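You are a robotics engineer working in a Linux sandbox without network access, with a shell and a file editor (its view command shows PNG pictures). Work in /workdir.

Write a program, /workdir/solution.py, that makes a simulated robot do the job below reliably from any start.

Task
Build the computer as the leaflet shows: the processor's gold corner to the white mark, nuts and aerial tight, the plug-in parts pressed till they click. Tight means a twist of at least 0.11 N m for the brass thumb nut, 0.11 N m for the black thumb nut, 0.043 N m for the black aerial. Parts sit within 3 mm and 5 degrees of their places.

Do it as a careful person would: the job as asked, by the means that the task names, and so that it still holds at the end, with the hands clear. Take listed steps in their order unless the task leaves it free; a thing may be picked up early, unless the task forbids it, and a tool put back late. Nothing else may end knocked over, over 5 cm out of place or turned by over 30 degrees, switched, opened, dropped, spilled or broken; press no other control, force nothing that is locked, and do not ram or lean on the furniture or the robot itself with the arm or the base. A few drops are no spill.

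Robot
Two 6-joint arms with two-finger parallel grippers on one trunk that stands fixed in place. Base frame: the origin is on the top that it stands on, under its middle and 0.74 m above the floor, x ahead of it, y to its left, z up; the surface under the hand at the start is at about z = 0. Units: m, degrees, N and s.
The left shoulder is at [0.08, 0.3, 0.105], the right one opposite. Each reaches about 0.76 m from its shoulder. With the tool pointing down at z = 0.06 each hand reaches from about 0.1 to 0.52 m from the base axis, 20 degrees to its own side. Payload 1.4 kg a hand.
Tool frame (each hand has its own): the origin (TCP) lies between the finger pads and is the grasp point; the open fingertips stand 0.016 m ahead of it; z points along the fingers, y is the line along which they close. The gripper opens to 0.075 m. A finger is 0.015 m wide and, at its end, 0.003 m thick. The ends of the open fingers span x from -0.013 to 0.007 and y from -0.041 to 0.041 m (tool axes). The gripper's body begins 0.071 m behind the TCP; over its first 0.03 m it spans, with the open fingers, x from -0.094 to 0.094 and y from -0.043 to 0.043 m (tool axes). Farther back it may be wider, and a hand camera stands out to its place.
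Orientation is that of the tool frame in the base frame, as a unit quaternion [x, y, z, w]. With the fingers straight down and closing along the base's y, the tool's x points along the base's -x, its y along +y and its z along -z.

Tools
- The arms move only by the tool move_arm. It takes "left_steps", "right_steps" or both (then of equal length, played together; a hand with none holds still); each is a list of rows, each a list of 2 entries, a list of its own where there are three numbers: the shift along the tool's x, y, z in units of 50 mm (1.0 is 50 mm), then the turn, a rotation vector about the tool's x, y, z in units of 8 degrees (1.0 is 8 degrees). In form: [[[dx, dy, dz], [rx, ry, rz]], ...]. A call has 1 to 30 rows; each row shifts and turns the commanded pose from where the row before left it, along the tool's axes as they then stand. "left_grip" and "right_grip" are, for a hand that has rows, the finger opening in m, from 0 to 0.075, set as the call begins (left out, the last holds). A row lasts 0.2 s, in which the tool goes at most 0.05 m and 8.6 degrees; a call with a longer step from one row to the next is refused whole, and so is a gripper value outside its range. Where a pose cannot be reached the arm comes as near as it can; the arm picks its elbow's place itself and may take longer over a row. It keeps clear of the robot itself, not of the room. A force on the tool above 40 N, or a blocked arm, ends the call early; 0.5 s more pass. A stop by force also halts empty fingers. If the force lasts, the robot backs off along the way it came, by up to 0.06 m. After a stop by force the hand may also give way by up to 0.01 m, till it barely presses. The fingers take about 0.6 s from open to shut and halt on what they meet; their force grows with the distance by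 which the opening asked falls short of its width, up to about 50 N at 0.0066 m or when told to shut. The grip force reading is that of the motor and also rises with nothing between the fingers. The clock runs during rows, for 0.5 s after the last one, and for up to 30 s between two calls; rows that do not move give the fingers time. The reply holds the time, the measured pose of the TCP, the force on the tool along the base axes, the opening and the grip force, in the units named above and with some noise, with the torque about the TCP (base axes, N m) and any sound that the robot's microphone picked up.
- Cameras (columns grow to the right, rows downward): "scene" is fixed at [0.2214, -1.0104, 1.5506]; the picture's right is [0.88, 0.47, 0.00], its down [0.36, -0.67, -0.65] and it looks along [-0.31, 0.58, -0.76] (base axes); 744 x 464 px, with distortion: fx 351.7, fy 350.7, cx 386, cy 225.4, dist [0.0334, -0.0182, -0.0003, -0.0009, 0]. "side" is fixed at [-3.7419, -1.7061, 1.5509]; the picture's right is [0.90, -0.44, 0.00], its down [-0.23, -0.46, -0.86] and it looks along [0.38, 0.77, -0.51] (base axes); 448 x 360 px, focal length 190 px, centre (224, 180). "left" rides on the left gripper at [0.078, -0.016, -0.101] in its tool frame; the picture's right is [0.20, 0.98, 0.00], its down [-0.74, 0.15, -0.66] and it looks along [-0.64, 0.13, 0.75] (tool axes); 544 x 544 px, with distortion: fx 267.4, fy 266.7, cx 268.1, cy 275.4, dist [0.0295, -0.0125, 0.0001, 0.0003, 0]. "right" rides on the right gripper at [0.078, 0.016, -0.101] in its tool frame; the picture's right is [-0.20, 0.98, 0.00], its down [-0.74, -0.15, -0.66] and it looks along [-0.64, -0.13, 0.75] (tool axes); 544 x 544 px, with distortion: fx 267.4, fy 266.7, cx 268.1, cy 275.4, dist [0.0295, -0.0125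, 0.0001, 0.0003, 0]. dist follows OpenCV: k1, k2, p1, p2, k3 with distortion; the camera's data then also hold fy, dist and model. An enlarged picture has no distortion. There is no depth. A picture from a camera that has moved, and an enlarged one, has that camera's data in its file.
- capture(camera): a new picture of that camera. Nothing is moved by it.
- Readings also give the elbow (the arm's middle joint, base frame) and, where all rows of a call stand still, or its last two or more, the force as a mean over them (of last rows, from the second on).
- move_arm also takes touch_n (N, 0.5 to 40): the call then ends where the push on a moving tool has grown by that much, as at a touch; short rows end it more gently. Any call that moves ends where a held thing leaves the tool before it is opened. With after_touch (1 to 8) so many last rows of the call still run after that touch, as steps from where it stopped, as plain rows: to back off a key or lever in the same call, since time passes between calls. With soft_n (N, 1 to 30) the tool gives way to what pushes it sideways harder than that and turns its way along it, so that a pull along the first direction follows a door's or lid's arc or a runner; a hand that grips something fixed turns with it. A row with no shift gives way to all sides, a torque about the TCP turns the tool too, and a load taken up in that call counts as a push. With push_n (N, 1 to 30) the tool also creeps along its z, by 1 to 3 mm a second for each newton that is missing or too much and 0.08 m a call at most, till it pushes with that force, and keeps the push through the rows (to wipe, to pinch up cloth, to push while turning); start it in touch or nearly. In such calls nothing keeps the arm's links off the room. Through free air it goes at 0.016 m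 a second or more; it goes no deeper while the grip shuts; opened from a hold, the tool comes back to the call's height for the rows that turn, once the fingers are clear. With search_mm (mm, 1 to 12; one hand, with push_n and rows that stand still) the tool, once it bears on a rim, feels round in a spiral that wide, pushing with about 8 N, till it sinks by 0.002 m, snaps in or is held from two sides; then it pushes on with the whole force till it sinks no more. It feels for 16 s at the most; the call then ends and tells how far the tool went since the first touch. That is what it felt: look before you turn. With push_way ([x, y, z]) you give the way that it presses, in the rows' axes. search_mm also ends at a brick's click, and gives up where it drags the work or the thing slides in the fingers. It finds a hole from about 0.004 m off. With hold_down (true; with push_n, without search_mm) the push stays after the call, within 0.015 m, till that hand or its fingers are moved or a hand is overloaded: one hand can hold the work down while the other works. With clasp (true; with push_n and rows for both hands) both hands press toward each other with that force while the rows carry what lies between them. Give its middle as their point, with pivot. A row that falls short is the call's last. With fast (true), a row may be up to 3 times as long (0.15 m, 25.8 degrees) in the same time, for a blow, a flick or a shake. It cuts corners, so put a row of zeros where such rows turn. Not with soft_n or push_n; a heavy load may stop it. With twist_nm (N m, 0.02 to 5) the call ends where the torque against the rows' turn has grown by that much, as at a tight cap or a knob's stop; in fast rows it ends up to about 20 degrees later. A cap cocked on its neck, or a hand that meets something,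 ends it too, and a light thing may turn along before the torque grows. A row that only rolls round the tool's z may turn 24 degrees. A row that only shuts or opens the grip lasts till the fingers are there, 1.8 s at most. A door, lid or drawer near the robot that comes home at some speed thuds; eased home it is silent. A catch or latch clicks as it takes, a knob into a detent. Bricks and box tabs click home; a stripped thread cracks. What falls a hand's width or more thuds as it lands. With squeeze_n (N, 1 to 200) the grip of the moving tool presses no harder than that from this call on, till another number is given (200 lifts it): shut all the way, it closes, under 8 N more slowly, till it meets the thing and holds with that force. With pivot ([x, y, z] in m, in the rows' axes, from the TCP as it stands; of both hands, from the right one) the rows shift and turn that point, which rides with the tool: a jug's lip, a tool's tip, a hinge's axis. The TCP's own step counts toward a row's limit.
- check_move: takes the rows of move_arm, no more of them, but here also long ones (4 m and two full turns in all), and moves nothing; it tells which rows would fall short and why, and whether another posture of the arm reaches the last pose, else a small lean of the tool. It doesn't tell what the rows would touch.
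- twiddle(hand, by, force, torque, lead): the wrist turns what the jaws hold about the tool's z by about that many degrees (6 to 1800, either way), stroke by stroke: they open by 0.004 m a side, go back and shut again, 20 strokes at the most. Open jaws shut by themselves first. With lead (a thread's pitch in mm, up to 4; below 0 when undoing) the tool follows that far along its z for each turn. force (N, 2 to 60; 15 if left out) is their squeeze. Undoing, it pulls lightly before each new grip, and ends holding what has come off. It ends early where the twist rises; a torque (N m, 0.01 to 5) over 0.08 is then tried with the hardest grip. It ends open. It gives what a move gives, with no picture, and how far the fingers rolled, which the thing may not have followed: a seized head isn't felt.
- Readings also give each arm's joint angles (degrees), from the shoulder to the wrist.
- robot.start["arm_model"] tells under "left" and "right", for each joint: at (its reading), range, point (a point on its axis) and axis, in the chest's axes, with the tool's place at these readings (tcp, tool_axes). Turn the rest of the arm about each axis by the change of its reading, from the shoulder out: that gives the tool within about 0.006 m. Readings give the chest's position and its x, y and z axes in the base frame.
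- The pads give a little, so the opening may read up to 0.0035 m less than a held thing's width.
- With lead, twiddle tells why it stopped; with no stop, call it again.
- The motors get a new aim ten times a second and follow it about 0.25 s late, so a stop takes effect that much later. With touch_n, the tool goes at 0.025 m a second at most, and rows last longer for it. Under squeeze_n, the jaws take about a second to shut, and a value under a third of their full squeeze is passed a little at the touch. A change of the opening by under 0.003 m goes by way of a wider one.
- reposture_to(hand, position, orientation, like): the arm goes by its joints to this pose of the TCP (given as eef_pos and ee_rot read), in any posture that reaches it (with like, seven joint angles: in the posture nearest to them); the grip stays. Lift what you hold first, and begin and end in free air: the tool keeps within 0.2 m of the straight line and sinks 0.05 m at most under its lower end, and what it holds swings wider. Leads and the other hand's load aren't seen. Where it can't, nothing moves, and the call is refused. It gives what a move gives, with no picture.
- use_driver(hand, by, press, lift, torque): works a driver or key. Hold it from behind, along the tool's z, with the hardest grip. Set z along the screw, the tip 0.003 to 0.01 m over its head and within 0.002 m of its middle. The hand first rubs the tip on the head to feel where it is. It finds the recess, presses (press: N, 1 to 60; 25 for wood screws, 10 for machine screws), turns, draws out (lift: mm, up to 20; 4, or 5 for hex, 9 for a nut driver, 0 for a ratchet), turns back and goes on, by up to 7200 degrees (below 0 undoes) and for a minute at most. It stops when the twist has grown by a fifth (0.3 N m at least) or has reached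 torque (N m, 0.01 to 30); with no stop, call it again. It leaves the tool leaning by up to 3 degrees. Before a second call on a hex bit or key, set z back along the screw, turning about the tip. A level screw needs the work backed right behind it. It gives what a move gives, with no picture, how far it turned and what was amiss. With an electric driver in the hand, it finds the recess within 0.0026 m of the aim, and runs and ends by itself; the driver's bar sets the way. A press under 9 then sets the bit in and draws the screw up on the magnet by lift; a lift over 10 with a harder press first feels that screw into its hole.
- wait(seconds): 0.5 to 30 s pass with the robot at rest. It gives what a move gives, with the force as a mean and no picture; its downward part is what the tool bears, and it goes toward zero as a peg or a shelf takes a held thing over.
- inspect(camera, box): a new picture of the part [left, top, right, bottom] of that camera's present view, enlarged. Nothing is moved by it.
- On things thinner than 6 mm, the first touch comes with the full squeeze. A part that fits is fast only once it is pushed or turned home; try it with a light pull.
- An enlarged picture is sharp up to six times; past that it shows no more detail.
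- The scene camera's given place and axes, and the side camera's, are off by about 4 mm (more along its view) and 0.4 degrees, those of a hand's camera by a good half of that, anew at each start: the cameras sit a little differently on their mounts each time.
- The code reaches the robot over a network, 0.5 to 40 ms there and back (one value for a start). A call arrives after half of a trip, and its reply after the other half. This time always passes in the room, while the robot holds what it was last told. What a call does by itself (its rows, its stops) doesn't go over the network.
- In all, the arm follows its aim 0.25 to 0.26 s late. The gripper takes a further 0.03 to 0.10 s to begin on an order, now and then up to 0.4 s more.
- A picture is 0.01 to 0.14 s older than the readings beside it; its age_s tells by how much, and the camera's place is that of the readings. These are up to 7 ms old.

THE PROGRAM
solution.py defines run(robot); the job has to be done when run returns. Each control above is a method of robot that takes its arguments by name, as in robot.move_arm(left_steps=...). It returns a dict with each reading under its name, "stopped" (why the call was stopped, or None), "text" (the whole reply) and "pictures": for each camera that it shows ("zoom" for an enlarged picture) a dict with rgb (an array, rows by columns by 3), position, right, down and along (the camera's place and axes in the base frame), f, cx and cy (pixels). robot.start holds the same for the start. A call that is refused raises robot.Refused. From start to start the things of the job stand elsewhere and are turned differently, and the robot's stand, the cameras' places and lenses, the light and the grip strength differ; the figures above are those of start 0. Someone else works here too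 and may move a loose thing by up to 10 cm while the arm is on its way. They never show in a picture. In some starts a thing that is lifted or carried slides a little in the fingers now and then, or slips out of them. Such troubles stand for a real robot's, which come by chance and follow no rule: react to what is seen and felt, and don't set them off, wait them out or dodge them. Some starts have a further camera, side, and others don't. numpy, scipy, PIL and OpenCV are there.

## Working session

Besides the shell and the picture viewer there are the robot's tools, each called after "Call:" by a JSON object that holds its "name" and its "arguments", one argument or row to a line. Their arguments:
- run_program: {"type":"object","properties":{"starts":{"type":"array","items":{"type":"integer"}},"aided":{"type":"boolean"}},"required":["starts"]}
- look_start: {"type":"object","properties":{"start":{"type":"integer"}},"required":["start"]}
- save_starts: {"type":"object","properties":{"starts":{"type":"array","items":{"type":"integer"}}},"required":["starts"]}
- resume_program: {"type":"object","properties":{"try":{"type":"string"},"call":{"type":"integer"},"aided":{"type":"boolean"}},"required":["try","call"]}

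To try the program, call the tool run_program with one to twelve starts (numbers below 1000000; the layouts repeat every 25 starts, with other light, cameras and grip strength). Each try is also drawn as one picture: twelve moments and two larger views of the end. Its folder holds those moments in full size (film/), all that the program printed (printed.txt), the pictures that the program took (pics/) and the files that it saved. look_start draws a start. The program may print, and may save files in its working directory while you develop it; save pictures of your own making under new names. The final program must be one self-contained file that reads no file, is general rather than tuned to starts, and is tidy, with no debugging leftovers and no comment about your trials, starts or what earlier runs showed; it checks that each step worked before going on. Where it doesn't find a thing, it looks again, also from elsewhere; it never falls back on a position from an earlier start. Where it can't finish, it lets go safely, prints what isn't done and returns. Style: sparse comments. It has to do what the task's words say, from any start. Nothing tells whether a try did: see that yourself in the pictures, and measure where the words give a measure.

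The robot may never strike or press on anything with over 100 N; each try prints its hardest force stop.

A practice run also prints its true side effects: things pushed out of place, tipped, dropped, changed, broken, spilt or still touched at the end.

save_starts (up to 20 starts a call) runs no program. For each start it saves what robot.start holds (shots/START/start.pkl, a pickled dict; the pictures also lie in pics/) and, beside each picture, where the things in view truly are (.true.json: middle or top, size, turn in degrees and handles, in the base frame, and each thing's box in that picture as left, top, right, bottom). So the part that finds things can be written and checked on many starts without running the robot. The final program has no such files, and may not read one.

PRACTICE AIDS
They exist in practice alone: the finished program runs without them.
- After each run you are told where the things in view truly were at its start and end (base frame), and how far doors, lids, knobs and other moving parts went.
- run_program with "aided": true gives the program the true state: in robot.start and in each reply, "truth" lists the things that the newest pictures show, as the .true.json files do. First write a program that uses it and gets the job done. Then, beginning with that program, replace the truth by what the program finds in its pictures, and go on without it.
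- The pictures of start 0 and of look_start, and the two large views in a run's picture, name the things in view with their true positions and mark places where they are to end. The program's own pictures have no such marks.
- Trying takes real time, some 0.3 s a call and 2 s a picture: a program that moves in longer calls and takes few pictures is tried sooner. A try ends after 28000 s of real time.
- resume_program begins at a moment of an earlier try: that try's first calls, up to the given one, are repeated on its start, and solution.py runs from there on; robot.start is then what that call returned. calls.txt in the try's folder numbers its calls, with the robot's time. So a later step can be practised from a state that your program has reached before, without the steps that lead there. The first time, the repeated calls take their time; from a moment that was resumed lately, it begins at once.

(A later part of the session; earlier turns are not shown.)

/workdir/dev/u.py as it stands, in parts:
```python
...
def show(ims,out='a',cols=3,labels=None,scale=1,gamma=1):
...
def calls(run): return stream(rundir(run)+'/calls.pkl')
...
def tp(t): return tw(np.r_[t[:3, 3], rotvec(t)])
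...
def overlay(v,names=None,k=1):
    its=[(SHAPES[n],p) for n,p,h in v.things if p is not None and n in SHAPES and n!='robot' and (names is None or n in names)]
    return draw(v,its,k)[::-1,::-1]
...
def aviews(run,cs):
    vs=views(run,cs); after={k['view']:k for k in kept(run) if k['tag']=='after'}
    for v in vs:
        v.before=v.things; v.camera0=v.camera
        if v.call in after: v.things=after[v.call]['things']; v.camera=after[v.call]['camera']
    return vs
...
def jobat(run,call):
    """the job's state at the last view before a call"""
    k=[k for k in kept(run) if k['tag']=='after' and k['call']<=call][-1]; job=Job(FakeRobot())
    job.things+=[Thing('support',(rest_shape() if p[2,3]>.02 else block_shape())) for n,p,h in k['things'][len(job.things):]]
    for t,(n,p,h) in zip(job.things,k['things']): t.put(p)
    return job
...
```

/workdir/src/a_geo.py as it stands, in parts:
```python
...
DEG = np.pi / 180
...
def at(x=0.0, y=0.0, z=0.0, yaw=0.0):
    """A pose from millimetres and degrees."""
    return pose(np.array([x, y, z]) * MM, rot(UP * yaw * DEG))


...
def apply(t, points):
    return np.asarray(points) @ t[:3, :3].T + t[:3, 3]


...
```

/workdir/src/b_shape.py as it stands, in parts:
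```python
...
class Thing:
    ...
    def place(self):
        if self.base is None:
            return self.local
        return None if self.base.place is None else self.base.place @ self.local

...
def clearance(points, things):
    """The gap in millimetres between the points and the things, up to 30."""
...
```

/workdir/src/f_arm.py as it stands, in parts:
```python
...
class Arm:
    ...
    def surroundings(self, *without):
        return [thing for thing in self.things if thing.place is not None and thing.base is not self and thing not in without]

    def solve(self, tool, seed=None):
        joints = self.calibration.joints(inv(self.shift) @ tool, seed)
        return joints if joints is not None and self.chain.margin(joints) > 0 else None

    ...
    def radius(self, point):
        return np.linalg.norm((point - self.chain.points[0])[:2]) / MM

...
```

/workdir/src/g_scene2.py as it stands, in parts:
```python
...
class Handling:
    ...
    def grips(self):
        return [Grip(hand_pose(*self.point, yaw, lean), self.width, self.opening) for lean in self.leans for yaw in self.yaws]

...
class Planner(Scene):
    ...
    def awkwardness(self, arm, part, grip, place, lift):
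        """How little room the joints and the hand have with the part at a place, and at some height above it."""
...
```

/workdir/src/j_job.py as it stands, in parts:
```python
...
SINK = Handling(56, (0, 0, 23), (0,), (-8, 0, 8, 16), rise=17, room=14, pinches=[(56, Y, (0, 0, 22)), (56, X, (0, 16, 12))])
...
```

```bash
cd /workdir; sed -n '/^def jobat/,/^def /p' dev/u.py; grep -h 'choose heat\|choose proc' runs/035_*/log.txt | cut -c1-160; for s in 100 108 110; do W=170 dev/lg 035_start$s "heat sink" | sed '/===== far/,$d'; done
```

```text
def jobat(run,call):
    """the job's state at the last view before a call"""
    k=[k for k in kept(run) if k['tag']=='after' and k['call']<=call][-1]; job=Job(FakeRobot())
    job.things+=[Thing('support',(rest_shape() if p[2,3]>.02 else block_shape())) for n,p,h in k['things'][len(job.things):]]
    for t,(n,p,h) in zip(job.things,k['things']): t.put(p)
    return job
FakeRobot.check_move=lambda s,**k:{'text':''}
def track(run,side):
[644] choose processor (0.4 2.7) (0 0 7.7 0 -4 0) (-39 12 112 53 91 32) 6 2
[683] choose heat sink (0.4 0.6) (0 0 23 0 -8 0) (63 -11 135 50 81 -46) 12 2
[714] choose heat sink (0.5 0.6) (0 0 23 0 -8 0) (42 -17 139 56 80 -68) 12 2
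[340] choose processor (0.4 2.7) (0 0 7.7 0 -4 0) (-36 18 104 55 93 78) 8 2
[415] choose heat sink (3.8 0.6) (0 0 23 0 -8 0) (57 -30 146 65 95 113) 12 6
[327] choose processor (0.5 2.7) (0 0 7.7 0 -4 0) (-24 35 80 64 94 71) 8 2
[401] choose processor (3.7 2.7) (0 0 7.7 0 -4 0) (33 29 87 63 90 37) 6 2
[452] choose processor (3.3 2.7) (0 0 7.7 0 -4 0) (33 29 87 63 90 37) 6 2
[516] choose heat sink (0.5 0.6) (0 0 23 0 -8 0) (27 -18 140 55 81 -75) 12 2
[498] choose processor (0.5 2.7) (0 0 7.7 0 -4 0) (-31 27 91 61 95 57) 8 2
[571] choose processor (3.7 2.7) (0 0 7.7 0 -4 0) (33 30 85 65 92 38) 6 2
[650] choose processor (3.7 2.7) (0 0 7.7 0 -4 0) (33 30 85 65 92 37) 6 2
[692] choose heat sink (0.6 0.6) (0 0 23 0 -8 0) (66 -16 138 52 85 -39) 11 2
[306] choose processor (0.5 2.7) (0 0 7.7 0 -4 0) (-27 17 106 60 97 94) 8 2
[369] choose heat sink (1.8 0.8) (0 0 23 0 0 0) (30 -14 139 57 91 -34) 11 2
[299] choose processor (0.4 2.7) (0 0 7.7 0 -4 0) (-37 11 113 53 95 53) 7 2
[364] choose heat sink (5.4 1.3) (0 0 23 0 8 0) (69 -7 134 59 93 -19) 10 3
[514] choose processor (0.5 2.7) (0 0 7.7 0 -4 0) (-19 35 78 61 96 38) 6 2
[574] choose heat sink (0.8 0.6) (0 0 23 0 0 0) (40 -16 139 53 93 -28) 11 2
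[619] choose heat sink (0.6 0.6) (0 0 23 0 -8 0) (48 -16 138 53 85 -71) 12 2
[362] choose processor (0.6 2.7) (0 0 7.7 0 -4 0) (-23 33 83 66 95 73) 8 2
[428] choose heat sink (2.5 7.1) (0 0 23 0 8 0) (37 -6 135 61 94 -23) 12 5
[378] choose processor (0.4 2.7) (0 0 7.7 0 -4 0) (-35 16 107 55 92 26) 6 2
[451] choose processor (3.7 2.7) (0 0 7.7 0 -4 0) (33 32 83 66 90 29) 6 2
[479] choose processor (2.5 6.4 5.9 27.7) (-4.79 0 10.3 0 -30 0) (40 11 112 37 106 33) (145.41 534.92 0 0 0 130) 51 4
[512] choose processor (0.4 27.7) (0 0 7.7 0 -4 0) (-74 3 126 50 94 52) 8 2
[579] choose heat sink (0.8 6.5 6.5 0.6) (0 16 12 -11.77 11.77 89.44) (42 6 129 61 85 9) (145.41 534.92 0 0 0 70) 81 12
[606] choose heat sink (16 0.6) (0 0 23 0 -16 0) (50 -30 147 58 75 -70) 33 3
[369] choose processor (0.4 2.7) (0 0 7.7 0 -4 0) (-40 3 123 51 93 15) 6 2
[437] choose heat sink (0.6 0.6) (0 0 23 0 -8 0) (29 -22 143 60 83 -98) 12 2
[443] choose processor (0.4 2.7) (0 0 7.7 0 -4 0) (-31 22 98 54 93 59) 8 2
[514] choose heat sink (0.7 6.5 6.3 0.5) (0 16 12 -11.77 11.77 89.44) (11 -10 143 55 78 43) (145.61 534.92 0 0 0 100) 46 7
[543] choose heat sink (1 6.8 6.3 0.5) (0 16 12 -23.51 23.51 87.75) (4 5 138 59 71 33) (145.61 534.92 0 0 0 100) 44 6
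[571] choose heat sink (2.3 7.7 6.3 0.5) (0 0 22 0 30 0) (50 14 124 68 90 -4) (145.61 534.92 0 0 0 100) 29 5
[609] choose heat sink (0.4 0.5) (0 0 23 0 -8 0) (-75 -1 125 45 94 23) 12 2
[379] choose processor (0.5 2.7) (0 0 7.7 0 -4 0) (-33 17 105 58 95 80) 8 2
[432] choose heat sink (2.2 6.9 6.3 0.6) (0 16 12 -23.51 23.51 87.75) (23 14 128 67 78 22) (145.51 535.02 0 0 0 70) 59 8
[468] choose heat sink (0.8 6.4 6.3 0.6) (0 16 12 -11.77 11.77 89.44) (27 -2 135 60 83 29) (145.51 535.02 0 0 0 70) 38 8
[508] choose heat sink (1 6.4 6.3 0.6) (0 16 12 -11.77 11.77 89.44) (29 -4 138 60 82 32) (145.51 535.02 0 0 0 70) 39 4
[536] choose heat sink (1 6.4 6.3 0.6) (0 16 12 -11.77 11.77 89.44) (29 -5 139 60 82 32) (145.51 535.02 0 0 0 70) 39 4
[681] ===== heat sink 751.2
[683] choose heat sink (0.4 0.6) (0 0 23 0 -8 0) (63 -11 135 50 81 -46) 12 2
[687] spot heat sink 0.12 0.07 (5.21 -3.11 -0.02 -0.01 0 -2.45)
[700] find heat sink 0.63 1408 (204.79 190.2 -4 1.52 -0.74 -113.19)
[712] examine heat sink 0.65 1641 (203.6 190.34 -2.05 -0.01 -0.17 66.52)
[714] choose heat sink (0.5 0.6) (0 0 23 0 -8 0) (42 -17 139 56 80 -68) 12 2
[717] spot heat sink 0.84 0.63 (-1.08 -0.24 -1.42 0 -0.03 -0.03)
[724] shut 55.5 (-0.19 -0.36 0.71 0.26 0.15 0.25)
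[730] base 0.69 0.69 (-0.48 -0.55 0.07 -0.08 0.08 0.02)
[730] held 0.67 (-0.35 -0.02 -0.15 -0.07 0.06 -0.15) 0.67 (-0.38 0 -0.08 -0.18 0.07 -0.15) 
[734] base 0.66 0.66 (0.17 0.06 0.07 0.04 0.05 0.05)
[734] held 0.66 (-0.36 -0.02 -0.13 -0.07 0.05 -0.15) 0.65 (-0.41 0.02 -0.04 -0.19 0.06 -0.16) 
[734] TRUE  (350 81 70) yaw 90.0 tilt 1 (50 91) 
[743]   press 2.5 (-0.58 1.36 9.61) (0.63 0.72 0.05) (0.8 -0.7 -0.5)
[747]   press 4 (0.71 -0.13 -0.15) (0.06 0.03 -0.09) (-0.8 0.2 3)
[748]   press 4 (0.71 -0.13 -0.15) (0.06 0.03 -0.09) (-0.7 0.4 2.2)
[749]   press 7 (0.82 0.13 -0.44) (0.18 0.03 -0.09) (2.1 -1.6 5.9)
[750]   press 0 (0.77 -0.39 0.25) (-0.05 -0.08 -0.1) (-1.5 -0.4 -1.3)
[755] base 0.71 0.71 (-1.08 1.05 0.02 -0.18 -0.02 -0.22)
[755] check heat sink 0.65 (0.87 0.89 0.64 -0.15 -0.03 0.01)
[755] TRUE  (351 83 49) yaw 90.0 tilt 0 (29 68) 
[558] ===== heat sink 754.6
[579] choose heat sink (0.8 6.5 6.5 0.6) (0 16 12 -11.77 11.77 89.44) (42 6 129 61 85 9) (145.41 534.92 0 0 0 70) 81 12
[582] spot heat sink 0.89 0.73 (-0.24 -2.51 3.25 0.06 0.04 0.35)
[595] >> move_arm 781.9 stopped in row 2 (left hand): the force on the tool passed its limit at 43 N (the readings are from after the stop); the commanded pose is now the
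[596] RETRY the left arm was stopped 
[606] choose heat sink (16 0.6) (0 0 23 0 -16 0) (50 -30 147 58 75 -70) 33 3
[610] spot heat sink 0.81 0.55 (0.65 0.07 -1.03 0 0.13 1.11)
[617] shut 55.8 (-0.76 0.24 -0.48 -0.12 0.18 0.03)
[624] base 0.66 0.66 (0.19 -0.67 0.26 0.03 0.24 0.05)
[624] held 0.57 (-0.14 0.02 -0.12 0.16 0.05 0.07) 0.65 (-0.09 -0.01 -0.6 0.74 0.55 0.16) 
[628] base 0.67 0.67 (-0.37 0.01 0.25 -0.04 0.06 -0.03)
[628] held 0.61 (-0.14 0.05 -0.12 0.17 0.05 0.08) 0.67 (-0.12 0.02 -0.53 0.66 0.56 0.14) 
[628] TRUE  (351 83 70) yaw 90.0 tilt 1 (50 90) 
[637]   press 2.5 (-1.54 0.37 8.63) (0.45 0.86 0.11) (-1.7 -0.1 -2.3)
[641]   press 4 (0.84 0.71 0.04) (0.19 0.3 0.19) (-4.1 3.3 1.5)
[642]   press 4 (0.79 0.3 0.15) (0.2 0.18 0.08) (-1.2 0.4 3.4)
[643]   press 7 (0.49 0.52 -0.18) (0.43 0.18 0.11) (-3.3 1.2 4.8)
[644]   press 0 (0.78 -0.1 0.15) (0.22 0.18 -0.04) (-0.5 0.6 -0.6)
[649] base 0.7 0.7 (0.04 0.9 -0.12 -0.07 -0.06 -0.24)
[649] check heat sink 0.69 (-0.62 0.79 0.74 -0.06 -0.26 -0.16)
[649] TRUE  (350 83 49) yaw 90.0 tilt 0 (29 68) 
[500] ===== heat sink 749.7
[514] choose heat sink (0.7 6.5 6.3 0.5) (0 16 12 -11.77 11.77 89.44) (11 -10 143 55 78 43) (145.61 534.92 0 0 0 100) 46 7
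[517] spot heat sink 0.96 0.87 (-0.5 -0.33 1.01 0.19 0.02 0.38)
[529] >> move_arm 775.3 stopped in row 2 (left hand): the force on the tool passed its limit at 40 N (the readings are from after the stop); the commanded pose is now the
[530] RETRY the left arm was stopped 
[543] choose heat sink (1 6.8 6.3 0.5) (0 16 12 -23.51 23.51 87.75) (4 5 138 59 71 33) (145.61 534.92 0 0 0 100) 44 6
[547] spot heat sink 0.94 0.82 (-0.4 -4.59 0.97 -0.01 0.02 2.5)
[561] RETRY something is in the way at the heat sink 
[571] choose heat sink (2.3 7.7 6.3 0.5) (0 0 22 0 30 0) (50 14 124 68 90 -4) (145.61 534.92 0 0 0 100) 29 5
[575] spot heat sink 0.93 0.78 (-1.44 -10.84 -0.26 0.01 0.03 0.69)
[589] shut 55.5 (1.81 1.68 0.32 -0.16 1.06 0.24)
[596] held 0.45 (0.34 -0.18 0.88 0.04 0.15 -0.28) 0.68 (-1.89 -0.07 3.3 0.27 -2.16 -0.18) 
[609] choose heat sink (0.4 0.5) (0 0 23 0 -8 0) (-75 -1 125 45 94 23) 12 2
[613] spot heat sink 0.91 0.74 (3.27 -1.42 -0.26 -0.06 -0.31 -0.16)
[620] shut 55.5 (-1.08 -0.53 0.35 0.05 0.05 -0.1)
[627] base 0.66 0.67 (-1.52 0.58 0.32 -0.04 0.14 -0.15)
[627] held 0.66 (0.19 -0.05 0.22 0.06 -0.17 -0.11) 0.68 (0.12 -0.05 0.31 0.16 -0.28 -0.1) 
[631] base 0.69 0.69 (-0.2 0.02 0.24 0.1 0.03 0.14)
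[631] held 0.66 (0.18 -0.03 0.19 0.05 -0.22 -0.11) 0.66 (0.11 -0.03 0.22 0.16 -0.39 -0.1) 
[631] TRUE  (351 83 70) yaw 90.0 tilt 0 (50 90) 
[639]   press 2.5 (-0.75 2.34 13.93) (0.51 0.78 -0.18) (-3.4 2 -2.4)
[640]   press 2.5 (-0.49 1.87 10.48) (0.63 0.89 -0.06) (3.2 -2.5 0.3)
[644]   press 4 (-0.07 -1.14 -0.54) (0.29 0.19 -0.09) (-0.9 1.1 2)
[645]   press 4 (0.12 -0.86 -0.54) (0.28 0.19 0.03) (0.2 0.3 1.5)
[646]   press 7 (-0.35 -0.98 -1.11) (0.17 -0.04 -0.1) (-0.8 1.5 4.4)
[647]   press 0 (0.44 -1.4 0.37) (0.05 -0.04 0.01) (0.5 0.2 -1.7)
[652] base 0.71 0.71 (0.79 -0.98 -0.42 -0.1 -0.07 -0.03)
[652] check heat sink 0.68 (0.12 0.12 0.67 -0.07 -0.12 -0.05)
[652] TRUE  (350 83 49) yaw 90.0 tilt 0 (29 68) 
```

```bash
cd /workdir; ./py <<'E'
from u import *
for r,a,b in (('035_start108',558,579),('035_start110',500,514),('035_start111',417,432)):
    job=jobat(r,a); arm=job.left; p=job.sink
    print(r,tp(p.place), arm.radius(p.place[:3,3]))
    for g in SINK.grips():
        for yaw in (0,180):
            pl=p.place@at(yaw=yaw); q=arm.solve(pl@g.tool)
            if q is None: print('  none'); continue
            hand=apply(pl@g.tool,g.points)
            print('  ',round(job.awkwardness(arm,p,g,pl,26),1),(q/DEG).round(),[(t.name,round(clearance(hand,[t]))) for t in arm.surroundings(p) if clearance(hand,[t])<20])
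    for c in calls(r)[a:b+1]:
        if c[1]=='check_move': print('   ',c[0],c[3]['text'][:150].replace('\n',' '))
E
```

```text
035_start108 [140.42 186.52  -4.76  -0.61  -0.1   62.53] 139.2278992764177
   4.0 [ 25. -31. 151.  61.  81.  87.] [('robot', 13)]
   3.6 [ 74. -14. 141.  59.  95. -44.] [('robot', 12)]
   3.9 [ 36. -32. 150.  63.  89.  98.] [('robot', 12)]
   3.8 [ 68. -21. 144.  57.  89. -50.] [('robot', 12)]
   4.1 [ 46. -30. 147.  65.  97. 109.] [('robot', 12)]
   4.0 [ 60. -27. 146.  57.  83. -57.] [('robot', 13)]
  none
   4.1 [ 52. -32. 148.  57.  75. -65.] [('robot', 14)]
    559 every row is in reach
    562 left hand would fall short: row 19 (row 19: the arm would meet the robot's body; short by 0.004 m and 0.0 degrees; another posture of the arm reaches 
    563 left hand would fall short: row 20 (row 20: the arm would meet the robot's body; short by 0.017 m and 0.0 degrees; no clear posture reaches the last p
    564 every row is in reach
    565 left hand would fall short: row 18 (row 18: the arm would meet the robot's body; short by 0.02 m and 0.0 degrees; no clear posture reaches the last po
    566 left hand would fall short: row 18 (row 18: the arm would meet the robot's body; short by 0.008 m and 0.0 degrees; no clear posture reaches the last p
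    567 left hand would fall short: row 20 (row 20: the arm would meet the robot's body; short by 0.023 m and 0.0 degrees; no clear posture reaches the last p
    568 every row is in reach
    569 left hand would fall short: row 19 (row 19: the arm would meet the robot's body; short by 0.026 m and 0.0 degrees; no clear posture reaches the last p
    570 left hand would fall short: row 19 (row 19: the arm would meet the robot's body; short by 0.012 m and 0.0 degrees; no clear posture reaches the last p
    571 left hand would fall short: row 18, 19 (row 18: the arm would meet the robot's body; short by 0.01 m and 0.0 degrees; no clear posture reaches the las
    572 left hand would fall short: row 19 (row 19: the arm would meet the robot's body; short by 0.004 m and 0.0 degrees; another posture of the arm reaches 
    573 left hand would fall short: row 18, 19 (row 18: the arm would meet the robot's body; short by 0.02 m and 0.0 degrees; no clear posture reaches the las
    574 every row is in reach
    575 every row is in reach
    576 every row is in reach
    577 every row is in reach
    578 every row is in reach
    579 every row is in reach
035_start110 [167.8  205.83  -2.26  -0.02   0.1  124.39] 143.2836211850269
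  none
   4.1 [ 45.  -6. 134.  60.  91. -10.] [('robot', 7)]
  none
   inf [ 44. -15. 139.  56.  89. -12.] [('robot', -8)]
  none
   inf [ 42. -24. 144.  53.  87. -13.] [('robot', -21)]
  none
   inf [ 40. -34. 149.  50.  85. -15.] [('robot', -35)]
    501 left hand would fall short: row 21 (row 21: the arm would meet the robot's body; short by 0.022 m and 0.0 degrees; no clear posture reaches the last p
    502 every row is in reach
    503 left hand would fall short: row 21 (row 21: the arm would meet the robot's body; short by 0.014 m and 0.0 degrees; no clear posture reaches the last p
    504 left hand would fall short: row 21 (row 21: the arm would meet the robot's body; short by 0.006 m and 0.0 degrees; no clear posture reaches the last p
    505 every row is in reach
    508 left hand would fall short: row 19, 20 (row 19: the arm would meet the robot's body; short by 0.018 m and 0.0 degrees; no clear posture reaches the la
    509 every row is in reach
    510 every row is in reach
    511 every row is in reach
    512 every row is in reach
    513 every row is in reach
    514 every row is in reach
035_start111 [145.75 198.36  -1.51  -0.03   0.1   93.66] 133.12239762691277
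   inf [ 22. -44. 155.  67.  82. 116.] [('robot', -29)]
   4.2 [ 61. -11. 138.  60.  92. -25.] [('robot', 8)]
  none
   5.7 [ 58. -19. 142.  58.  89. -29.] [('robot', 4)]
  none
   6.2 [ 53. -28. 146.  56.  85. -33.] [('robot', 4)]
  none
   6.7 [ 47. -36. 149.  54.  79. -38.] [('robot', 4)]
    418 every row is in reach
    421 every row is in reach
    422 left hand would fall short: row 17 (row 17: the arm would meet the robot's body; short by 0.014 m and 0.0 degrees; no clear posture reaches the last p
    423 left hand would fall short: row 17 (row 17: the arm would meet the robot's body; short by 0.004 m and 0.0 degrees; no clear posture reaches the last p
    424 left hand would fall short: row 17 (row 17: the arm would meet the robot's body; short by 0.011 m and 0.0 degrees; no clear posture reaches the last p
    425 left hand would fall short: row 17 (row 17: the arm would meet the robot's body; short by 0.014 m and 0.0 degrees; no clear posture reaches the last p
    426 left hand would fall short: row 17 (row 17: the arm would meet the robot's body; short by 0.02 m and 0.0 degrees; no clear posture reaches the last po
    427 every row is in reach
    428 every row is in reach
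    429 every row is in reach
    430 every row is in reach
    431 every row is in reach
    432 every row is in reach
```

```bash
cd /workdir; for s in 102 103 108; do W=130 dev/lg 035_start$s "processor" | sed '/===== heat/,$d' | grep -v ' base ' | awk '$2=="press"{n++; if(n%4!=1) next} $2!="press"{n=0} {print}' | head -42; done
```

```text
[323] ===== processor 541.4
[327] choose processor (0.5 2.7) (0 0 7.7 0 -4 0) (-24 35 80 64 94 71) 8 2
[330] spot processor 0.95 0.58 (-1.68 0.88 -0.38 -0.02 -0.1 3.08)
[336] shut 36.3 (-0.02 -0.01 -0.34 0.09 0.19 0.01)
[342] held 0.59 (-0.17 0.25 -0.17 0.06 -0.1 -0.62) 0.73 (-0.52 0.46 0.22 0.47 -1.59 -0.39) 
[346] held 0.57 (-0.19 0.26 -0.19 0.05 -0.08 -0.62) 0.73 (-0.51 0.46 0.17 0.44 -1.53 -0.42) 
[346] TRUE  (348 85 36) yaw -90.0 tilt 1 (33 38) 
[355]   press 2.5 (0.56 0.82 1.87) (0.05 0.05 0.2) (1.5 -2.4 3.4)
[359]   press 2.5 (-0.51 -0.26 1.58) (0.16 0.28 0.2) (-2.1 1.2 3.6)
[363]   press 2.5 (-0.2 0.93 1.76) (0.18 0.28 -0.03) (1.5 -0.2 3.3)
[367]   press 5.0 (-0.51 0 1.27) (0.29 0.39 -0.14) (-1.3 0.7 5.8)
[371]   press 2.5 (1.36 -1.05 1.3) (0.5 0.74 -0.6) (2 -1.7 3.7)
[375]   press 2.5 (0.11 2.1 1.57) (0.28 0.16 -0.38) (0.2 -1 4)
[380]   press 4 (0.04 -0.1 1.11) (0.97 0.63 0.12) (-2 0.8 4.4)
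[388] check processor 0.71 (-0.62 0.17 -0.02 -1.09 3.77 0.46)
[388] TRUE  (347 83 29) yaw -89.0 tilt 5 (25 32) 
[393] check processor 0.71 (-0.57 0.52 -0.79 0.51 3.47 1.11)
[393] TRUE  (347 83 29) yaw -89.0 tilt 5 (25 32) 
[396] RETRY the processor does not sit right 
[401] choose processor (3.7 2.7) (0 0 7.7 0 -4 0) (33 29 87 63 90 37) 6 2
[405] spot processor 0.89 0.68 (0.27 -0.02 -0.04 -0.3 -0.28 0.01)
[411] shut 36.3 (0.35 -1.28 -0.69 0.14 -0.05 -0.15)
[417] held 0.73 (-0.12 0.46 -0.23 -0.02 0.02 0.03) 0.74 (0.45 0.19 -1.17 0.05 0.64 0) 
[421] held 0.68 (-0.12 0.44 -0.24 -0.02 0.03 0.05) 0.68 (0.4 0.2 -1.09 0.13 0.61 0.07) 
[421] TRUE  (346 84 37) yaw -90.0 tilt 2 (35 40) 
[431]   press 4 (-0.19 -0.09 -0.46) (0.12 0.31 -0.03) (1.4 -0.2 5.1)
[439] check processor 0.72 (-1.45 -0.01 0.01 -1 3.88 -0.28)
[439] TRUE  (347 83 29) yaw -90.0 tilt 5 (25 33) 
[444] check processor 0.78 (-1.36 0.33 -0.73 0.66 3.58 0.39)
[444] TRUE  (347 83 29) yaw -90.0 tilt 5 (25 33) 
[447] RETRY the processor does not sit right 
[452] choose processor (3.3 2.7) (0 0 7.7 0 -4 0) (33 29 87 63 90 37) 6 2
[456] spot processor 0.92 0.72 (-0.26 -0.3 0.77 -1.3 0.24 -0.54)
[462] shut 36.3 (0.49 0.07 0.08 0.06 0.05 -0.34)
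[468] held 0.75 (-0.49 0.46 -0.52 -0.05 -0.1 0.68) 0.75 (-0.19 0.31 -0.98 -0.31 0.04 0.53) 
[472] held 0.74 (-0.49 0.44 -0.52 -0.06 -0.08 0.64) 0.74 (-0.26 0.33 -0.87 -0.28 0 0.51) 
[472] TRUE  (347 84 36) yaw -90.0 tilt 1 (33 39) 
[481]   press 2.5 (1.68 0.35 1.33) (-0.2 -0.03 0.19) (4.8 -4.4 4.1)
[485]   press 2.5 (0.5 -0.79 1.32) (-0.32 -0.15 0.19) (0.9 -1.2 2.6)
[489]   press 2.5 (0.82 0.37 0.89) (-0.86 -0.97 -0.06) (1.7 -0.8 2.6)
[493]   press 5.0 (0.33 -0.62 0.79) (-0.96 -1.32 -0.18) (5.7 -2.9 5)
[497]   press 2.5 (2.13 -0.65 1.12) (-1.09 -1.56 -0.2) (6.2 -4.4 3.5)
[494] ===== processor 650.5
[498] choose processor (0.5 2.7) (0 0 7.7 0 -4 0) (-31 27 91 61 95 57) 8 2
[501] spot processor 0.92 0.49 (-0.63 -1.34 -2.85 0.03 -0.02 1.99)
[507] shut 36.2 (0.72 0.21 2.16 -0.17 0.13 -0.1)
[513] held 0.61 (-0.31 0.13 -0.28 0 -0.1 0.14) 0.73 (-0.46 0.2 -0.25 -0.05 -1.19 0.17) 
[517] held 0.66 (-0.29 0.13 -0.41 0.01 -0.26 0.13) 0.77 (-0.49 0.23 -0.19 -0.21 -1.17 0.07) 
[517] TRUE  (349 83 36) yaw -90.0 tilt 0 (33 38) 
[525]   press 2.5 (0.84 -0.14 2.97) (0.27 0.1 0.02) (2.6 -1.6 2.5)
[529]   press 2.5 (0.36 -0.67 2.78) (0.16 -0.02 0.01) (1.4 -1.5 3.8)
[533]   press 2.5 (-0.6 0.85 2.86) (0.06 -0.25 -0.11) (-0.2 0.3 2.8)
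[537]   press 5.0 (-0.44 0.05 2.46) (0.28 -0.01 0.01) (-1.4 1 5.3)
[541]   press 2.5 (0.92 -0.74 2.67) (0.24 0.44 -0.34) (1.7 -1.6 2.9)
[545]   press 2.5 (-0.73 1.68 2.84) (0.48 0.12 -0.1) (0.1 2.5 1.8)
[550]   press 4 (0.31 0.18 2.93) (0.6 0.57 -0.08) (-2.6 1 3.9)
[558] check processor 0.72 (-0.12 0.09 0.1 -0.71 3.43 1.03)
[558] TRUE  (349 83 29) yaw -88.0 tilt 5 (25 32) 
[563] check processor 0.75 (-0.15 0.42 -0.52 0.95 3.25 1.65)
[563] TRUE  (349 83 29) yaw -88.0 tilt 5 (25 32) 
[566] RETRY the processor does not sit right 
[571] choose processor (3.7 2.7) (0 0 7.7 0 -4 0) (33 30 85 65 92 38) 6 2
[575] spot processor 0.88 0.7 (-0.02 -0.2 0.53 -1.31 0.11 -0.46)
[585] shut 36.2 (0.32 -1 -0.87 0.02 -0.28 0.12)
[591] held 0.74 (0.31 0.42 -0.05 -0.01 -0.11 -0.13) 0.73 (0.75 0.21 -0.79 0.14 0.19 -0.07) 
[595] held 0.75 (0.31 0.42 -0.05 -0.02 -0.1 -0.12) 0.76 (0.72 0.22 -0.75 0.12 0.19 -0.08) 
[595] TRUE  (349 83 38) yaw -90.0 tilt 2 (36 41) 
[604]   press 2.5 (0.23 -0.12 1.1) (-0.14 0.15 -0.11) (0.2 0.3 2.1)
[608]   press 2.5 (-0.42 -0.3 1) (-0.03 0.27 -0.1) (-0.2 0.5 3.5)
[612]   press 2.5 (0.11 1.17 1.09) (-0.02 0.16 -0.22) (0.6 0.9 3)
[616]   press 5.0 (-0.09 0.04 0.79) (0.08 0.17 0.02) (0.2 0.4 5.8)
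[620]   press 2.5 (1.59 -1.07 1.02) (-0.04 0.16 -0.57) (2.5 -0.9 4.1)
[624]   press 2.5 (0.06 1.72 1.5) (0.1 -0.62 -0.12) (-0.6 2.8 1.8)
[629]   press 4 (0.01 -0.03 1.17) (0.44 -0.15 0.04) (0.6 0 4.4)
[637] check processor 0.75 (-2.46 0.29 0.04 -0.53 3.68 -0.31)
[637] TRUE  (347 83 29) yaw -90.0 tilt 5 (25 33) 
[642] check processor 0.71 (-2.52 0.57 -0.41 1.01 3.68 0.22)
[642] TRUE  (347 83 29) yaw -90.0 tilt 5 (25 33) 
[645] RETRY the processor does not sit right 
[650] choose processor (3.7 2.7) (0 0 7.7 0 -4 0) (33 30 85 65 92 37) 6 2
[654] spot processor 0.91 0.73 (-0.03 -0.24 0.51 -1.49 -0.01 -0.57)
[661] shut 36.2 (-0.34 -0.45 -0.24 -0.05 -0.1 0.03)
[667] held 0.74 (0.01 0.25 -0.1 -0.02 0.02 0.03) 0.75 (0.26 0.13 -0.52 0 0.32 0.02) 
[671] held 0.71 (0.02 0.25 -0.1 -0.02 0.04 0.06) 0.75 (0.29 0.13 -0.54 0 0.37 0.04) 
[374] ===== processor 561.6
[378] choose processor (0.4 2.7) (0 0 7.7 0 -4 0) (-35 16 107 55 92 26) 6 2
[381] spot processor 0.94 0.55 (2.23 1.08 -3.22 0.01 0.03 0.24)
[387] shut 36.4 (0.13 -0.02 0.12 0.31 0.21 0)
[393] held 0.54 (-0.26 0.14 -0.33 0.03 -0.23 -0.13) 0.68 (-0.45 0.22 -0.09 0.12 -1.19 0.04) 
[397] held 0.58 (-0.25 0.14 -0.38 0.03 -0.28 -0.09) 0.68 (-0.44 0.22 -0.1 0.12 -1.15 0.05) 
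[397] TRUE  (348 82 34) yaw -90.0 tilt 0 (32 37) 
[405]   press 2.5 (-0.12 -0.22 2.99) (-0.08 -0.01 -0.03) (2.7 -1.2 4.2)
[409]   press 2.5 (-0.45 -0.67 2.95) (0.14 0.1 0.09) (-0.3 -0.1 3.7)
[413]   press 2.5 (-0.01 0.84 2.9) (-0.08 -0.12 -0.14) (-0.2 -0.2 3)
[417]   press 5.0 (0.06 0.22 2.56) (0.03 0.1 0.09) (-1 1.3 5.2)
[421]   press 2.5 (1.7 -1.03 2.68) (-0.3 0.34 -0.63) (1.7 -2 4.8)
[425]   press 2.5 (0.12 2.52 2.83) (-0.34 -0.11 -0.28) (-5.1 4.2 1.4)
[430]   press 4 (-0.17 -0.26 2.65) (0.03 0.1 -0.03) (0.4 1.3 4)
[438] check processor 0.66 (-0.73 0.33 0.23 -0.65 3.58 -0.17)
[438] TRUE  (348 83 29) yaw -90.0 tilt 5 (25 32) 
[443] check processor 0.67 (-0.77 0.58 -0.29 0.8 3.3 0.14)
[443] TRUE  (348 83 29) yaw -90.0 tilt 5 (25 32) 
[446] RETRY the processor does not sit right 
[451] choose processor (3.7 2.7) (0 0 7.7 0 -4 0) (33 32 83 66 90 29) 6 2
[455] spot processor 0.85 0.64 (-0.06 -0.22 0.49 -1.22 0.21 -0.27)
[470] shut 43.2 (0.3 -0.07 0.1 -0.1 -0.2 0.12)
[470] RETRY the fingers missed the processor 
[479] choose processor (2.5 6.4 5.9 27.7) (-4.79 0 10.3 0 -30 0) (40 11 112 37 106 33) (145.41 534.92 0 0 0 130) 51 4
[484] spot processor 0.93 0.78 (-2.13 -0.19 2.69 0.35 0.13 0.19)
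[490] shut 36.0 (0.13 0.07 1.91 -0.03 -0.07 -0.18)
[497] held 0.71 (-0.5 -0.42 -0.2 -0.03 0.3 0.38) 0.69 (-1.7 0.06 1.59 -0.17 0.18 0.36) 
[512] choose processor (0.4 27.7) (0 0 7.7 0 -4 0) (-74 3 126 50 94 52) 8 2
[516] spot processor 0.9 0.65 (0.74 0.18 -2.2 -0.01 0.14 0.1)
[529] shut 36.0 (-0.1 0.76 -0.8 0.18 -0.27 -0.16)
[536] held 0.65 (0.45 0.08 0.16 0.02 -0.26 -0.02) 0.67 (0.1 0.25 0.74 0.15 -1.09 0.15) 
[540] held 0.62 (0.44 0.08 0.17 0.02 -0.24 -0.03) 0.66 (0.03 0.28 0.87 0.13 -1.11 0.14) 
[540] TRUE  (349 83 35) yaw -90.0 tilt 0 (33 38) 
[550]   press 4 (-0.07 0.12 -0.33) (0.09 -0.26 -0.06) (1.7 -1.2 4.1)
[558] check processor 0.79 (0.37 -0.09 0.08 0.79 -1.37 0.01)
[558] TRUE  (350 82 27) yaw -91.0 tilt 0 (25 29) 
```

```bash
cd /workdir; for d in runs/02[012]_* runs/035_*; do echo -n "${d#runs/} "; sed -n '/===== proc/,/===== heat/p' $d/log.txt | awk '$2=="TRUE"{printf "T%s %s %s t%s | ",$3,$4,$5,$9} $2=="press"{n++} $2=="check"{if(n)printf "n=%d ",n; n=0; printf "c%s %s) ",$5,$6}' | cut -c1-200; echo; done | grep T; ./py <<'E'
from u import *
vs=aviews('035_start102',[341,342,345,346,387,388])
show([overlay(v,['processor','main board']) for v in vs[2:]]+[(255*(v.rgb[::-1,::-1]/255.)**.7).astype(np.uint8) for v in (vs[3],vs[5])],cols=3)
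E
```

```text
020_start2 T(350 81 37) t2 | n=4 c(0.7 0.59) T(350 83 27) t0 | 
020_start26 T(350 85 35) t1 | T(350 82 36) t1 | T(349 83 34) t1 | T(350 83 35) t1 | T(350 82 37) t0 | T(351 82 38) t0 | T(349 81 35) t0 | T(350 82 37) t3 | n=144 c(1.07 0.77) T(350 83 27) t0 | 
020_start29 T(349 83 35) t1 | n=4 c(0.5 0.07) T(349 83 27) t0 | 
020_start33 T(350 82 36) t2 | T(349 83 35) t2 | T(350 83 35) t2 | T(350 83 34) t2 | n=78 c(0.71 0.83) T(350 83 27) t0 | 
020_start34 T(349 85 35) t1 | n=5 c(0.93 0.38) T(350 83 27) t0 | 
020_start37 T(349 83 35) t0 | n=8 c(0.65 0.21) T(350 82 27) t0 | 
020_start38 T(349 83 35) t1 | n=14 c(0.39 0.24) T(349 83 27) t0 | 
020_start6 T(352 83 36) t1 | n=25 c(0.93 0.37) T(350 82 27) t0 | 
020_start7 T(349 81 38) t2 | n=8 c(0.82 0.13) T(351 82 27) t0 | 
022_start2 T(349 84 35) t1 | n=27 c(0.18 0.24) T(349 83 27) t0 | 
022_start26 T(349 85 37) t0 | n=4 c(0.66 0.34) T(350 84 27) t0 | 
022_start31 T(350 83 37) t1 | n=4 c(0.74 0.3) T(350 82 27) t0 | 
022_start34 T(349 84 34) t1 | n=5 c(0.8 0.27) T(351 82 27) t0 | 
022_start38 T(348 81 36) t1 | n=4 c(0.45 0.17) T(350 82 27) t0 | 
022_start40 T(350 84 36) t1 | n=27 c(0.89 0.73) T(351 83 27) t0 | 
022_start42 T(349 82 34) t1 | n=27 c(0.81 0.57) T(351 82 27) t0 | 
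022_start44 T(349 84 37) t1 | n=5 c(0.43 0.18) T(350 83 27) t0 | 
022_start46 T(348 83 35) t0 | n=27 c(0.95 0.45) T(350 82 27) t0 | 
022_start48 T(350 83 36) t2 | n=27 c(0.69 -1.04) T(350 81 29) t5 | T(349 82 36) t1 | n=4 c(0.33 0.04) T(350 82 27) t0 | 
035_start100 T(349 82 36) t1 | n=4 c(0.65 -0.08) T(350 82 27) t0 | 
035_start101 T(349 83 37) t1 | n=28 c(1.76 0.75) T(350 83 27) t0 | 
035_start102 T(348 85 36) t1 | n=28 c(-0.62 0.17) T(347 83 29) t5 | c(-0.57 0.52) T(347 83 29) t5 | T(346 84 37) t2 | n=4 c(-1.45 -0.01) T(347 83 29) t5 | c(-1.36 0.33) T(347 83 29) t5 | T(347 84 36) t1 | n=28 c(1
035_start103 T(349 83 36) t0 | n=28 c(-0.12 0.09) T(349 83 29) t5 | c(-0.15 0.42) T(349 83 29) t5 | T(349 83 38) t2 | n=28 c(-2.46 0.29) T(347 83 29) t5 | c(-2.52 0.57) T(347 83 29) t5 | T(348 83 37) t2 | n=5 c(1.
035_start104 T(350 83 35) t0 | n=28 c(0.64 0.1) T(351 83 27) t0 | 
035_start105 T(348 84 36) t0 | n=28 c(0.51 -0.17) T(349 83 27) t0 | 
035_start106 T(348 83 35) t1 | n=28 c(1.88 0.7) T(351 83 27) t0 | 
035_start107 T(349 83 35) t1 | n=28 c(1.46 0.38) T(350 83 27) t0 | 
035_start108 T(348 82 34) t0 | n=28 c(-0.73 0.33) T(348 83 29) t5 | c(-0.77 0.58) T(348 83 29) t5 | T(349 83 35) t0 | n=4 c(0.37 -0.09) T(350 82 27) t0 | 
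035_start109 T(347 84 37) t0 | n=28 c(0.87 0.21) T(349 84 27) t0 | 
035_start110 T(348 82 36) t1 | n=24 c(1.42 0.4) T(350 83 27) t0 | 
035_start111 T(348 83 36) t1 | n=5 c(0.57 0.05) T(350 83 27) t0 | 
```

View /workdir/tmp/a.png

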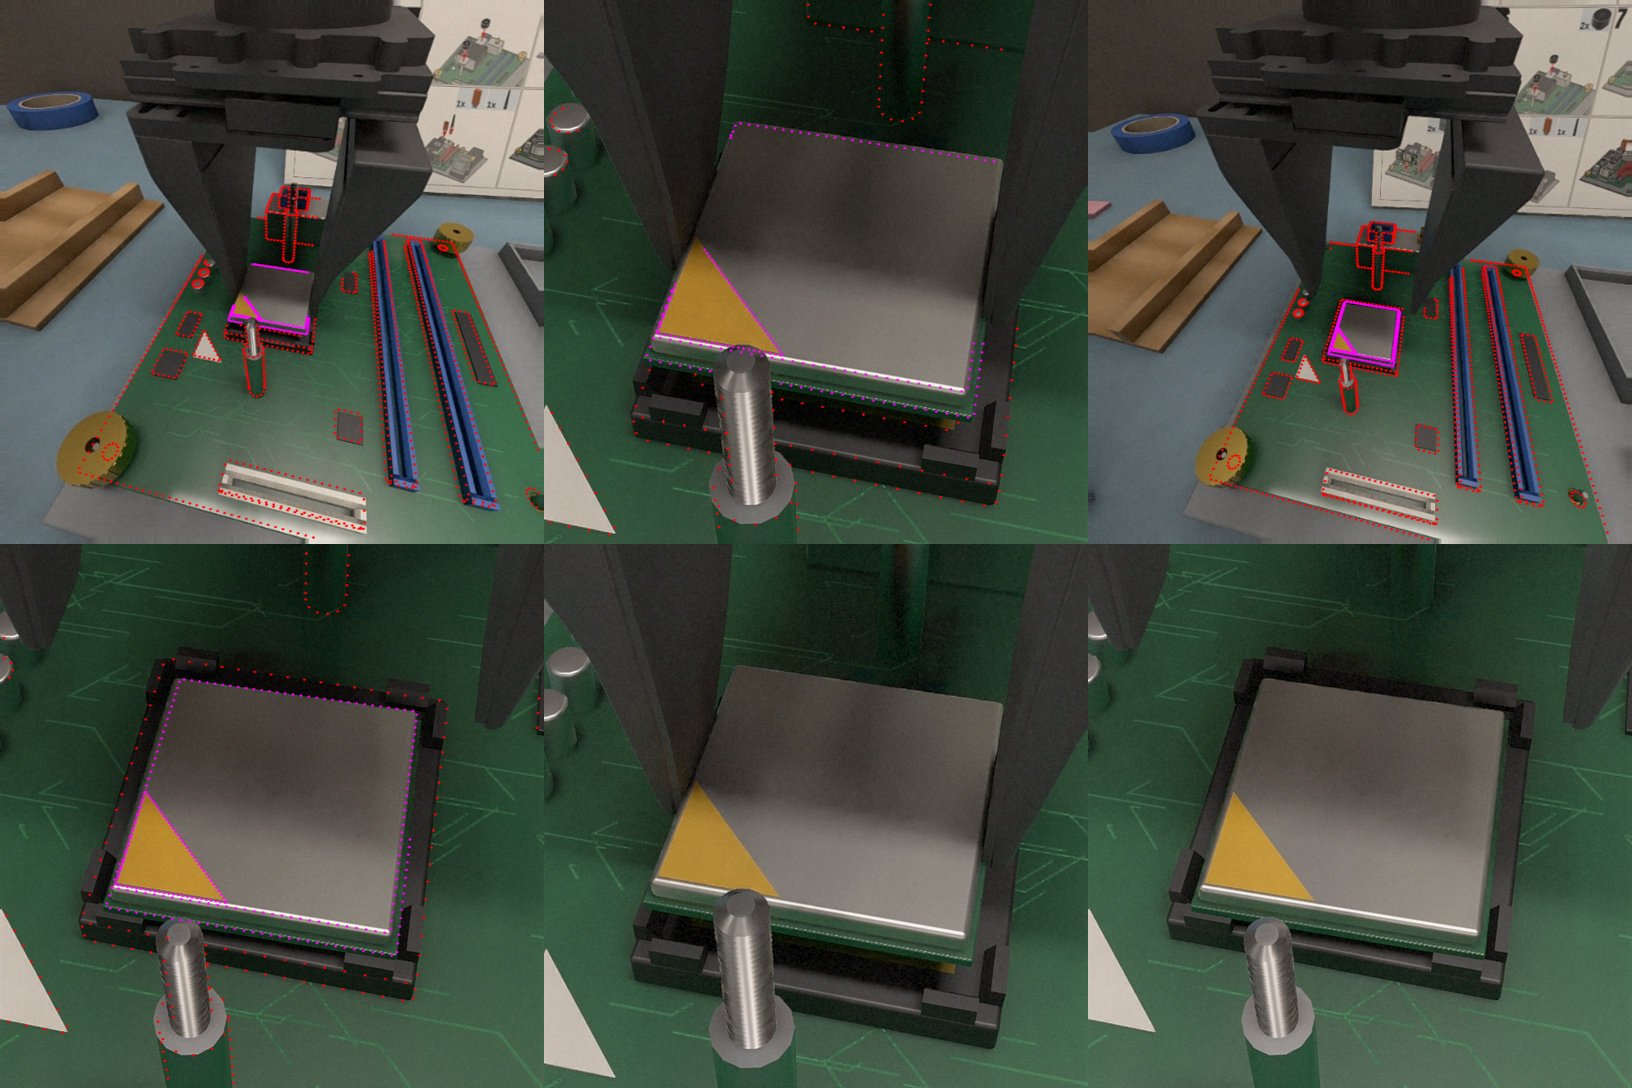

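```bash
cd /workdir; for d in runs/035_* runs/022_start4*; do echo -n "${d#runs/} "; sed -n '/===== proc/,/===== heat/p' $d/log.txt | tr -d '()' | awk '$2=="spot"{printf "spot z%.1f ",$8} $2=="shut"{printf "shut x%.1f z%.1f: ",$4,$6} $2=="press"{printf "%.1f ",$6} $2=="check"{printf " c(%s %s %s) ",$5,$6,$7; getline; print $3,$4,$5,"t"$9}' | cut -c1-210; done
```

```text
035_start100 spot z-2.8 shut x-0.3 z-0.1: -0.1 -0.1 -0.6 0.3  c(0.65 -0.08 -0.16) 350 82 27 t0
035_start101 spot z-2.0 shut x-0.1 z0.2: 1.5 1.5 1.5 1.4 1.5 1.5 1.6 1.6 1.6 1.6 1.6 1.3 1.2 1.5 1.4 1.5 1.5 1.4 1.5 1.6 1.6 1.4 1.6 1.2 1.5 1.5 0.8 2.0  c(1.76 0.75 -1.3) 350 83 27 t0
035_start102 spot z-0.4 shut x-0.0 z-0.3: 1.9 1.8 1.8 1.7 1.6 1.6 1.9 1.8 1.8 1.7 1.8 1.5 1.3 1.5 1.3 1.2 1.3 1.2 1.4 1.7 1.6 1.5 1.3 0.9 1.1 1.0 0.7 1.4  c(-0.62 0.17 -0.02) 347 83 29 t5
 c(-0.57 0.52 -0.79) 347 83 29 t5
spot z-0.0 shut x0.3 z-0.7: -0.5 -0.5 -0.8 0.1  c(-1.45 -0.01 0.01) 347 83 29 t5
 c(-1.36 0.33 -0.73) 347 83 29 t5
spot z0.8 shut x0.5 z0.1: 1.3 1.3 1.3 1.3 1.3 1.2 1.1 0.9 0.9 0.9 0.9 0.8 0.8 0.9 0.8 0.9 1.1 1.3 1.4 1.2 1.1 1.1 0.9 0.5 0.6 0.6 0.2 1.3  c(1.44 0.27 -0.55) 350 84 27 t0
035_start103 spot z-2.9 shut x0.7 z2.2: 3.0 3.0 3.1 3.0 2.8 2.8 2.9 2.9 2.9 2.8 2.8 2.7 2.5 2.9 2.8 2.8 2.7 3.1 3.1 2.8 2.8 2.8 2.8 2.8 2.9 2.9 2.7 3.2  c(-0.12 0.09 0.1) 349 83 29 t5
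 c(-0.15 0.42 -0.52) 349 83 29 t5
spot z0.5 shut x0.3 z-0.9: 1.1 1.1 1.1 1.1 1.0 1.0 1.0 1.1 1.1 1.0 1.0 0.9 0.8 1.0 0.8 0.9 1.0 1.3 1.2 1.4 1.5 1.7 1.6 1.2 1.2 1.0 0.6 1.4  c(-2.46 0.29 0.04) 347 83 29 t5
 c(-2.52 0.57 -0.41) 347 83 29 t5
spot z0.5 shut x-0.3 z-0.2: 0.2 -0.1 -0.1 -0.3 0.2  c(1.78 0.44 -1.3) 351 83 27 t0
035_start104 spot z-1.6 shut x0.7 z0.9: 1.8 1.8 1.8 1.3 1.8 2.0 1.9 1.7 1.7 1.7 1.7 1.4 1.4 1.6 1.6 1.6 1.7 1.8 2.0 1.9 1.8 2.0 2.2 1.8 1.9 1.9 1.6 2.2  c(0.64 0.1 -0.02) 351 83 27 t0
035_start105 spot z-3.1 shut x-0.3 z0.2: 1.4 1.4 1.4 1.4 1.4 1.4 1.7 1.7 1.7 1.7 1.7 1.6 1.2 1.6 1.6 1.7 1.8 1.9 2.0 2.0 2.0 1.7 1.5 1.2 1.3 1.3 1.0 2.0  c(0.51 -0.17 -0.21) 349 83 27 t0
035_start106 spot z-2.2 shut x0.1 z0.7: 2.2 1.9 1.9 1.6 1.6 1.6 1.6 1.6 1.6 1.5 1.5 1.3 1.1 1.3 1.1 1.3 1.3 1.0 1.2 1.3 1.4 1.2 1.2 0.8 1.2 1.2 0.6 1.4  c(1.88 0.7 -1.46) 351 83 27 t0
035_start107 spot z-2.1 shut x0.9 z0.5: 1.3 1.3 1.2 1.3 1.2 1.3 1.3 1.4 1.5 1.5 1.5 1.3 1.3 1.4 1.3 1.4 1.5 1.2 1.3 1.4 1.4 1.3 1.1 0.8 0.8 0.8 0.3 0.8  c(1.46 0.38 -1.37) 350 83 27 t0
035_start108 spot z-3.2 shut x0.1 z0.1: 3.0 3.0 3.0 3.0 3.0 3.0 3.0 3.0 2.9 3.0 3.0 2.7 2.6 2.8 2.6 2.7 2.7 2.9 3.1 3.1 2.8 2.8 2.8 2.6 2.6 2.6 2.4 2.9  c(-0.73 0.33 0.23) 348 83 29 t5
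 c(-0.77 0.58 -0.29) 348 83 29 t5
spot z0.5 shut x0.3 z0.1: spot z2.7 shut x0.1 z1.9: spot z-2.2 shut x-0.1 z-0.8: -0.3 -0.3 -0.5 -0.0  c(0.37 -0.09 0.08) 350 82 27 t0
035_start109 spot z0.5 shut x-0.3 z0.7: 1.1 1.1 1.1 1.1 1.1 1.2 1.3 1.4 1.3 1.3 1.3 1.2 1.0 1.3 1.3 1.2 1.2 1.4 1.4 1.6 1.7 1.7 1.3 1.2 1.3 1.2 0.8 1.5  c(0.87 0.21 -0.18) 349 84 27 t0
035_start110 spot z-1.3 shut x-0.3 z0.2: 2.1 2.2 2.1 1.8 1.5 1.6 1.6 1.7 1.7 1.5 1.4 1.4 1.2 1.3 1.1 1.2 1.4 1.0 0.7 0.5 0.4 0.3 -0.3 0.8  c(1.42 0.4 -1.28) 350 83 27 t0
035_start111 spot z-1.5 shut x-0.1 z0.1: 0.2 -0.1 -0.1 -0.5 0.1  c(0.57 0.05 -0.03) 350 83 27 t0
022_start40 spot z-0.4 shut x-0.0 z0.7: 1.2 1.2 1.2 1.2 1.2 1.2 1.3 1.3 1.3 1.3 1.3 1.2 1.2 0.9 1.2 1.4 1.2 1.2 1.3 1.1 1.2 1.2 0.9 1.0 1.0 0.5 1.6  c(0.89 0.73 -0.8) 351 83 27 t0
022_start42 spot z-0.5 shut x-0.2 z0.8: 2.0 2.0 2.1 2.0 2.0 2.0 2.0 2.0 2.1 2.1 2.1 1.9 2.1 2.2 2.0 2.0 1.8 2.3 2.1 2.0 2.0 2.1 1.9 2.0 2.0 1.8 2.3  c(0.81 0.57 -0.86) 351 82 27 t0
022_start44 spot z-0.1 shut x0.4 z-0.1: -0.1 -0.3 -0.3 -0.8 0.4  c(0.43 0.18 -0.98) 350 83 27 t0
022_start46 spot z-0.1 shut x-0.5 z-0.1: 0.9 0.9 0.9 0.9 0.9 0.9 1.0 1.1 0.9 0.9 0.9 0.8 0.9 0.9 0.9 0.9 1.2 1.1 1.1 1.0 1.0 1.2 0.8 0.9 0.8 0.6 1.5  c(0.95 0.45 -0.87) 350 82 27 t0
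022_start48 spot z-0.4 shut x0.1 z1.7: 1.9 1.9 1.9 1.4 1.6 1.7 1.9 1.8 1.8 1.6 1.6 1.2 1.7 1.6 1.5 1.5 1.7 1.9 1.6 1.6 1.6 1.6 1.2 1.6 1.6 0.9 2.2  c(0.69 -1.04 0.25) 350 81 29 t5
spot z0.3 shut x0.8 z-0.2: -1.4 -1.5 -1.8 -0.7  c(0.33 0.04 -0.5) 350 82 27 t0
```

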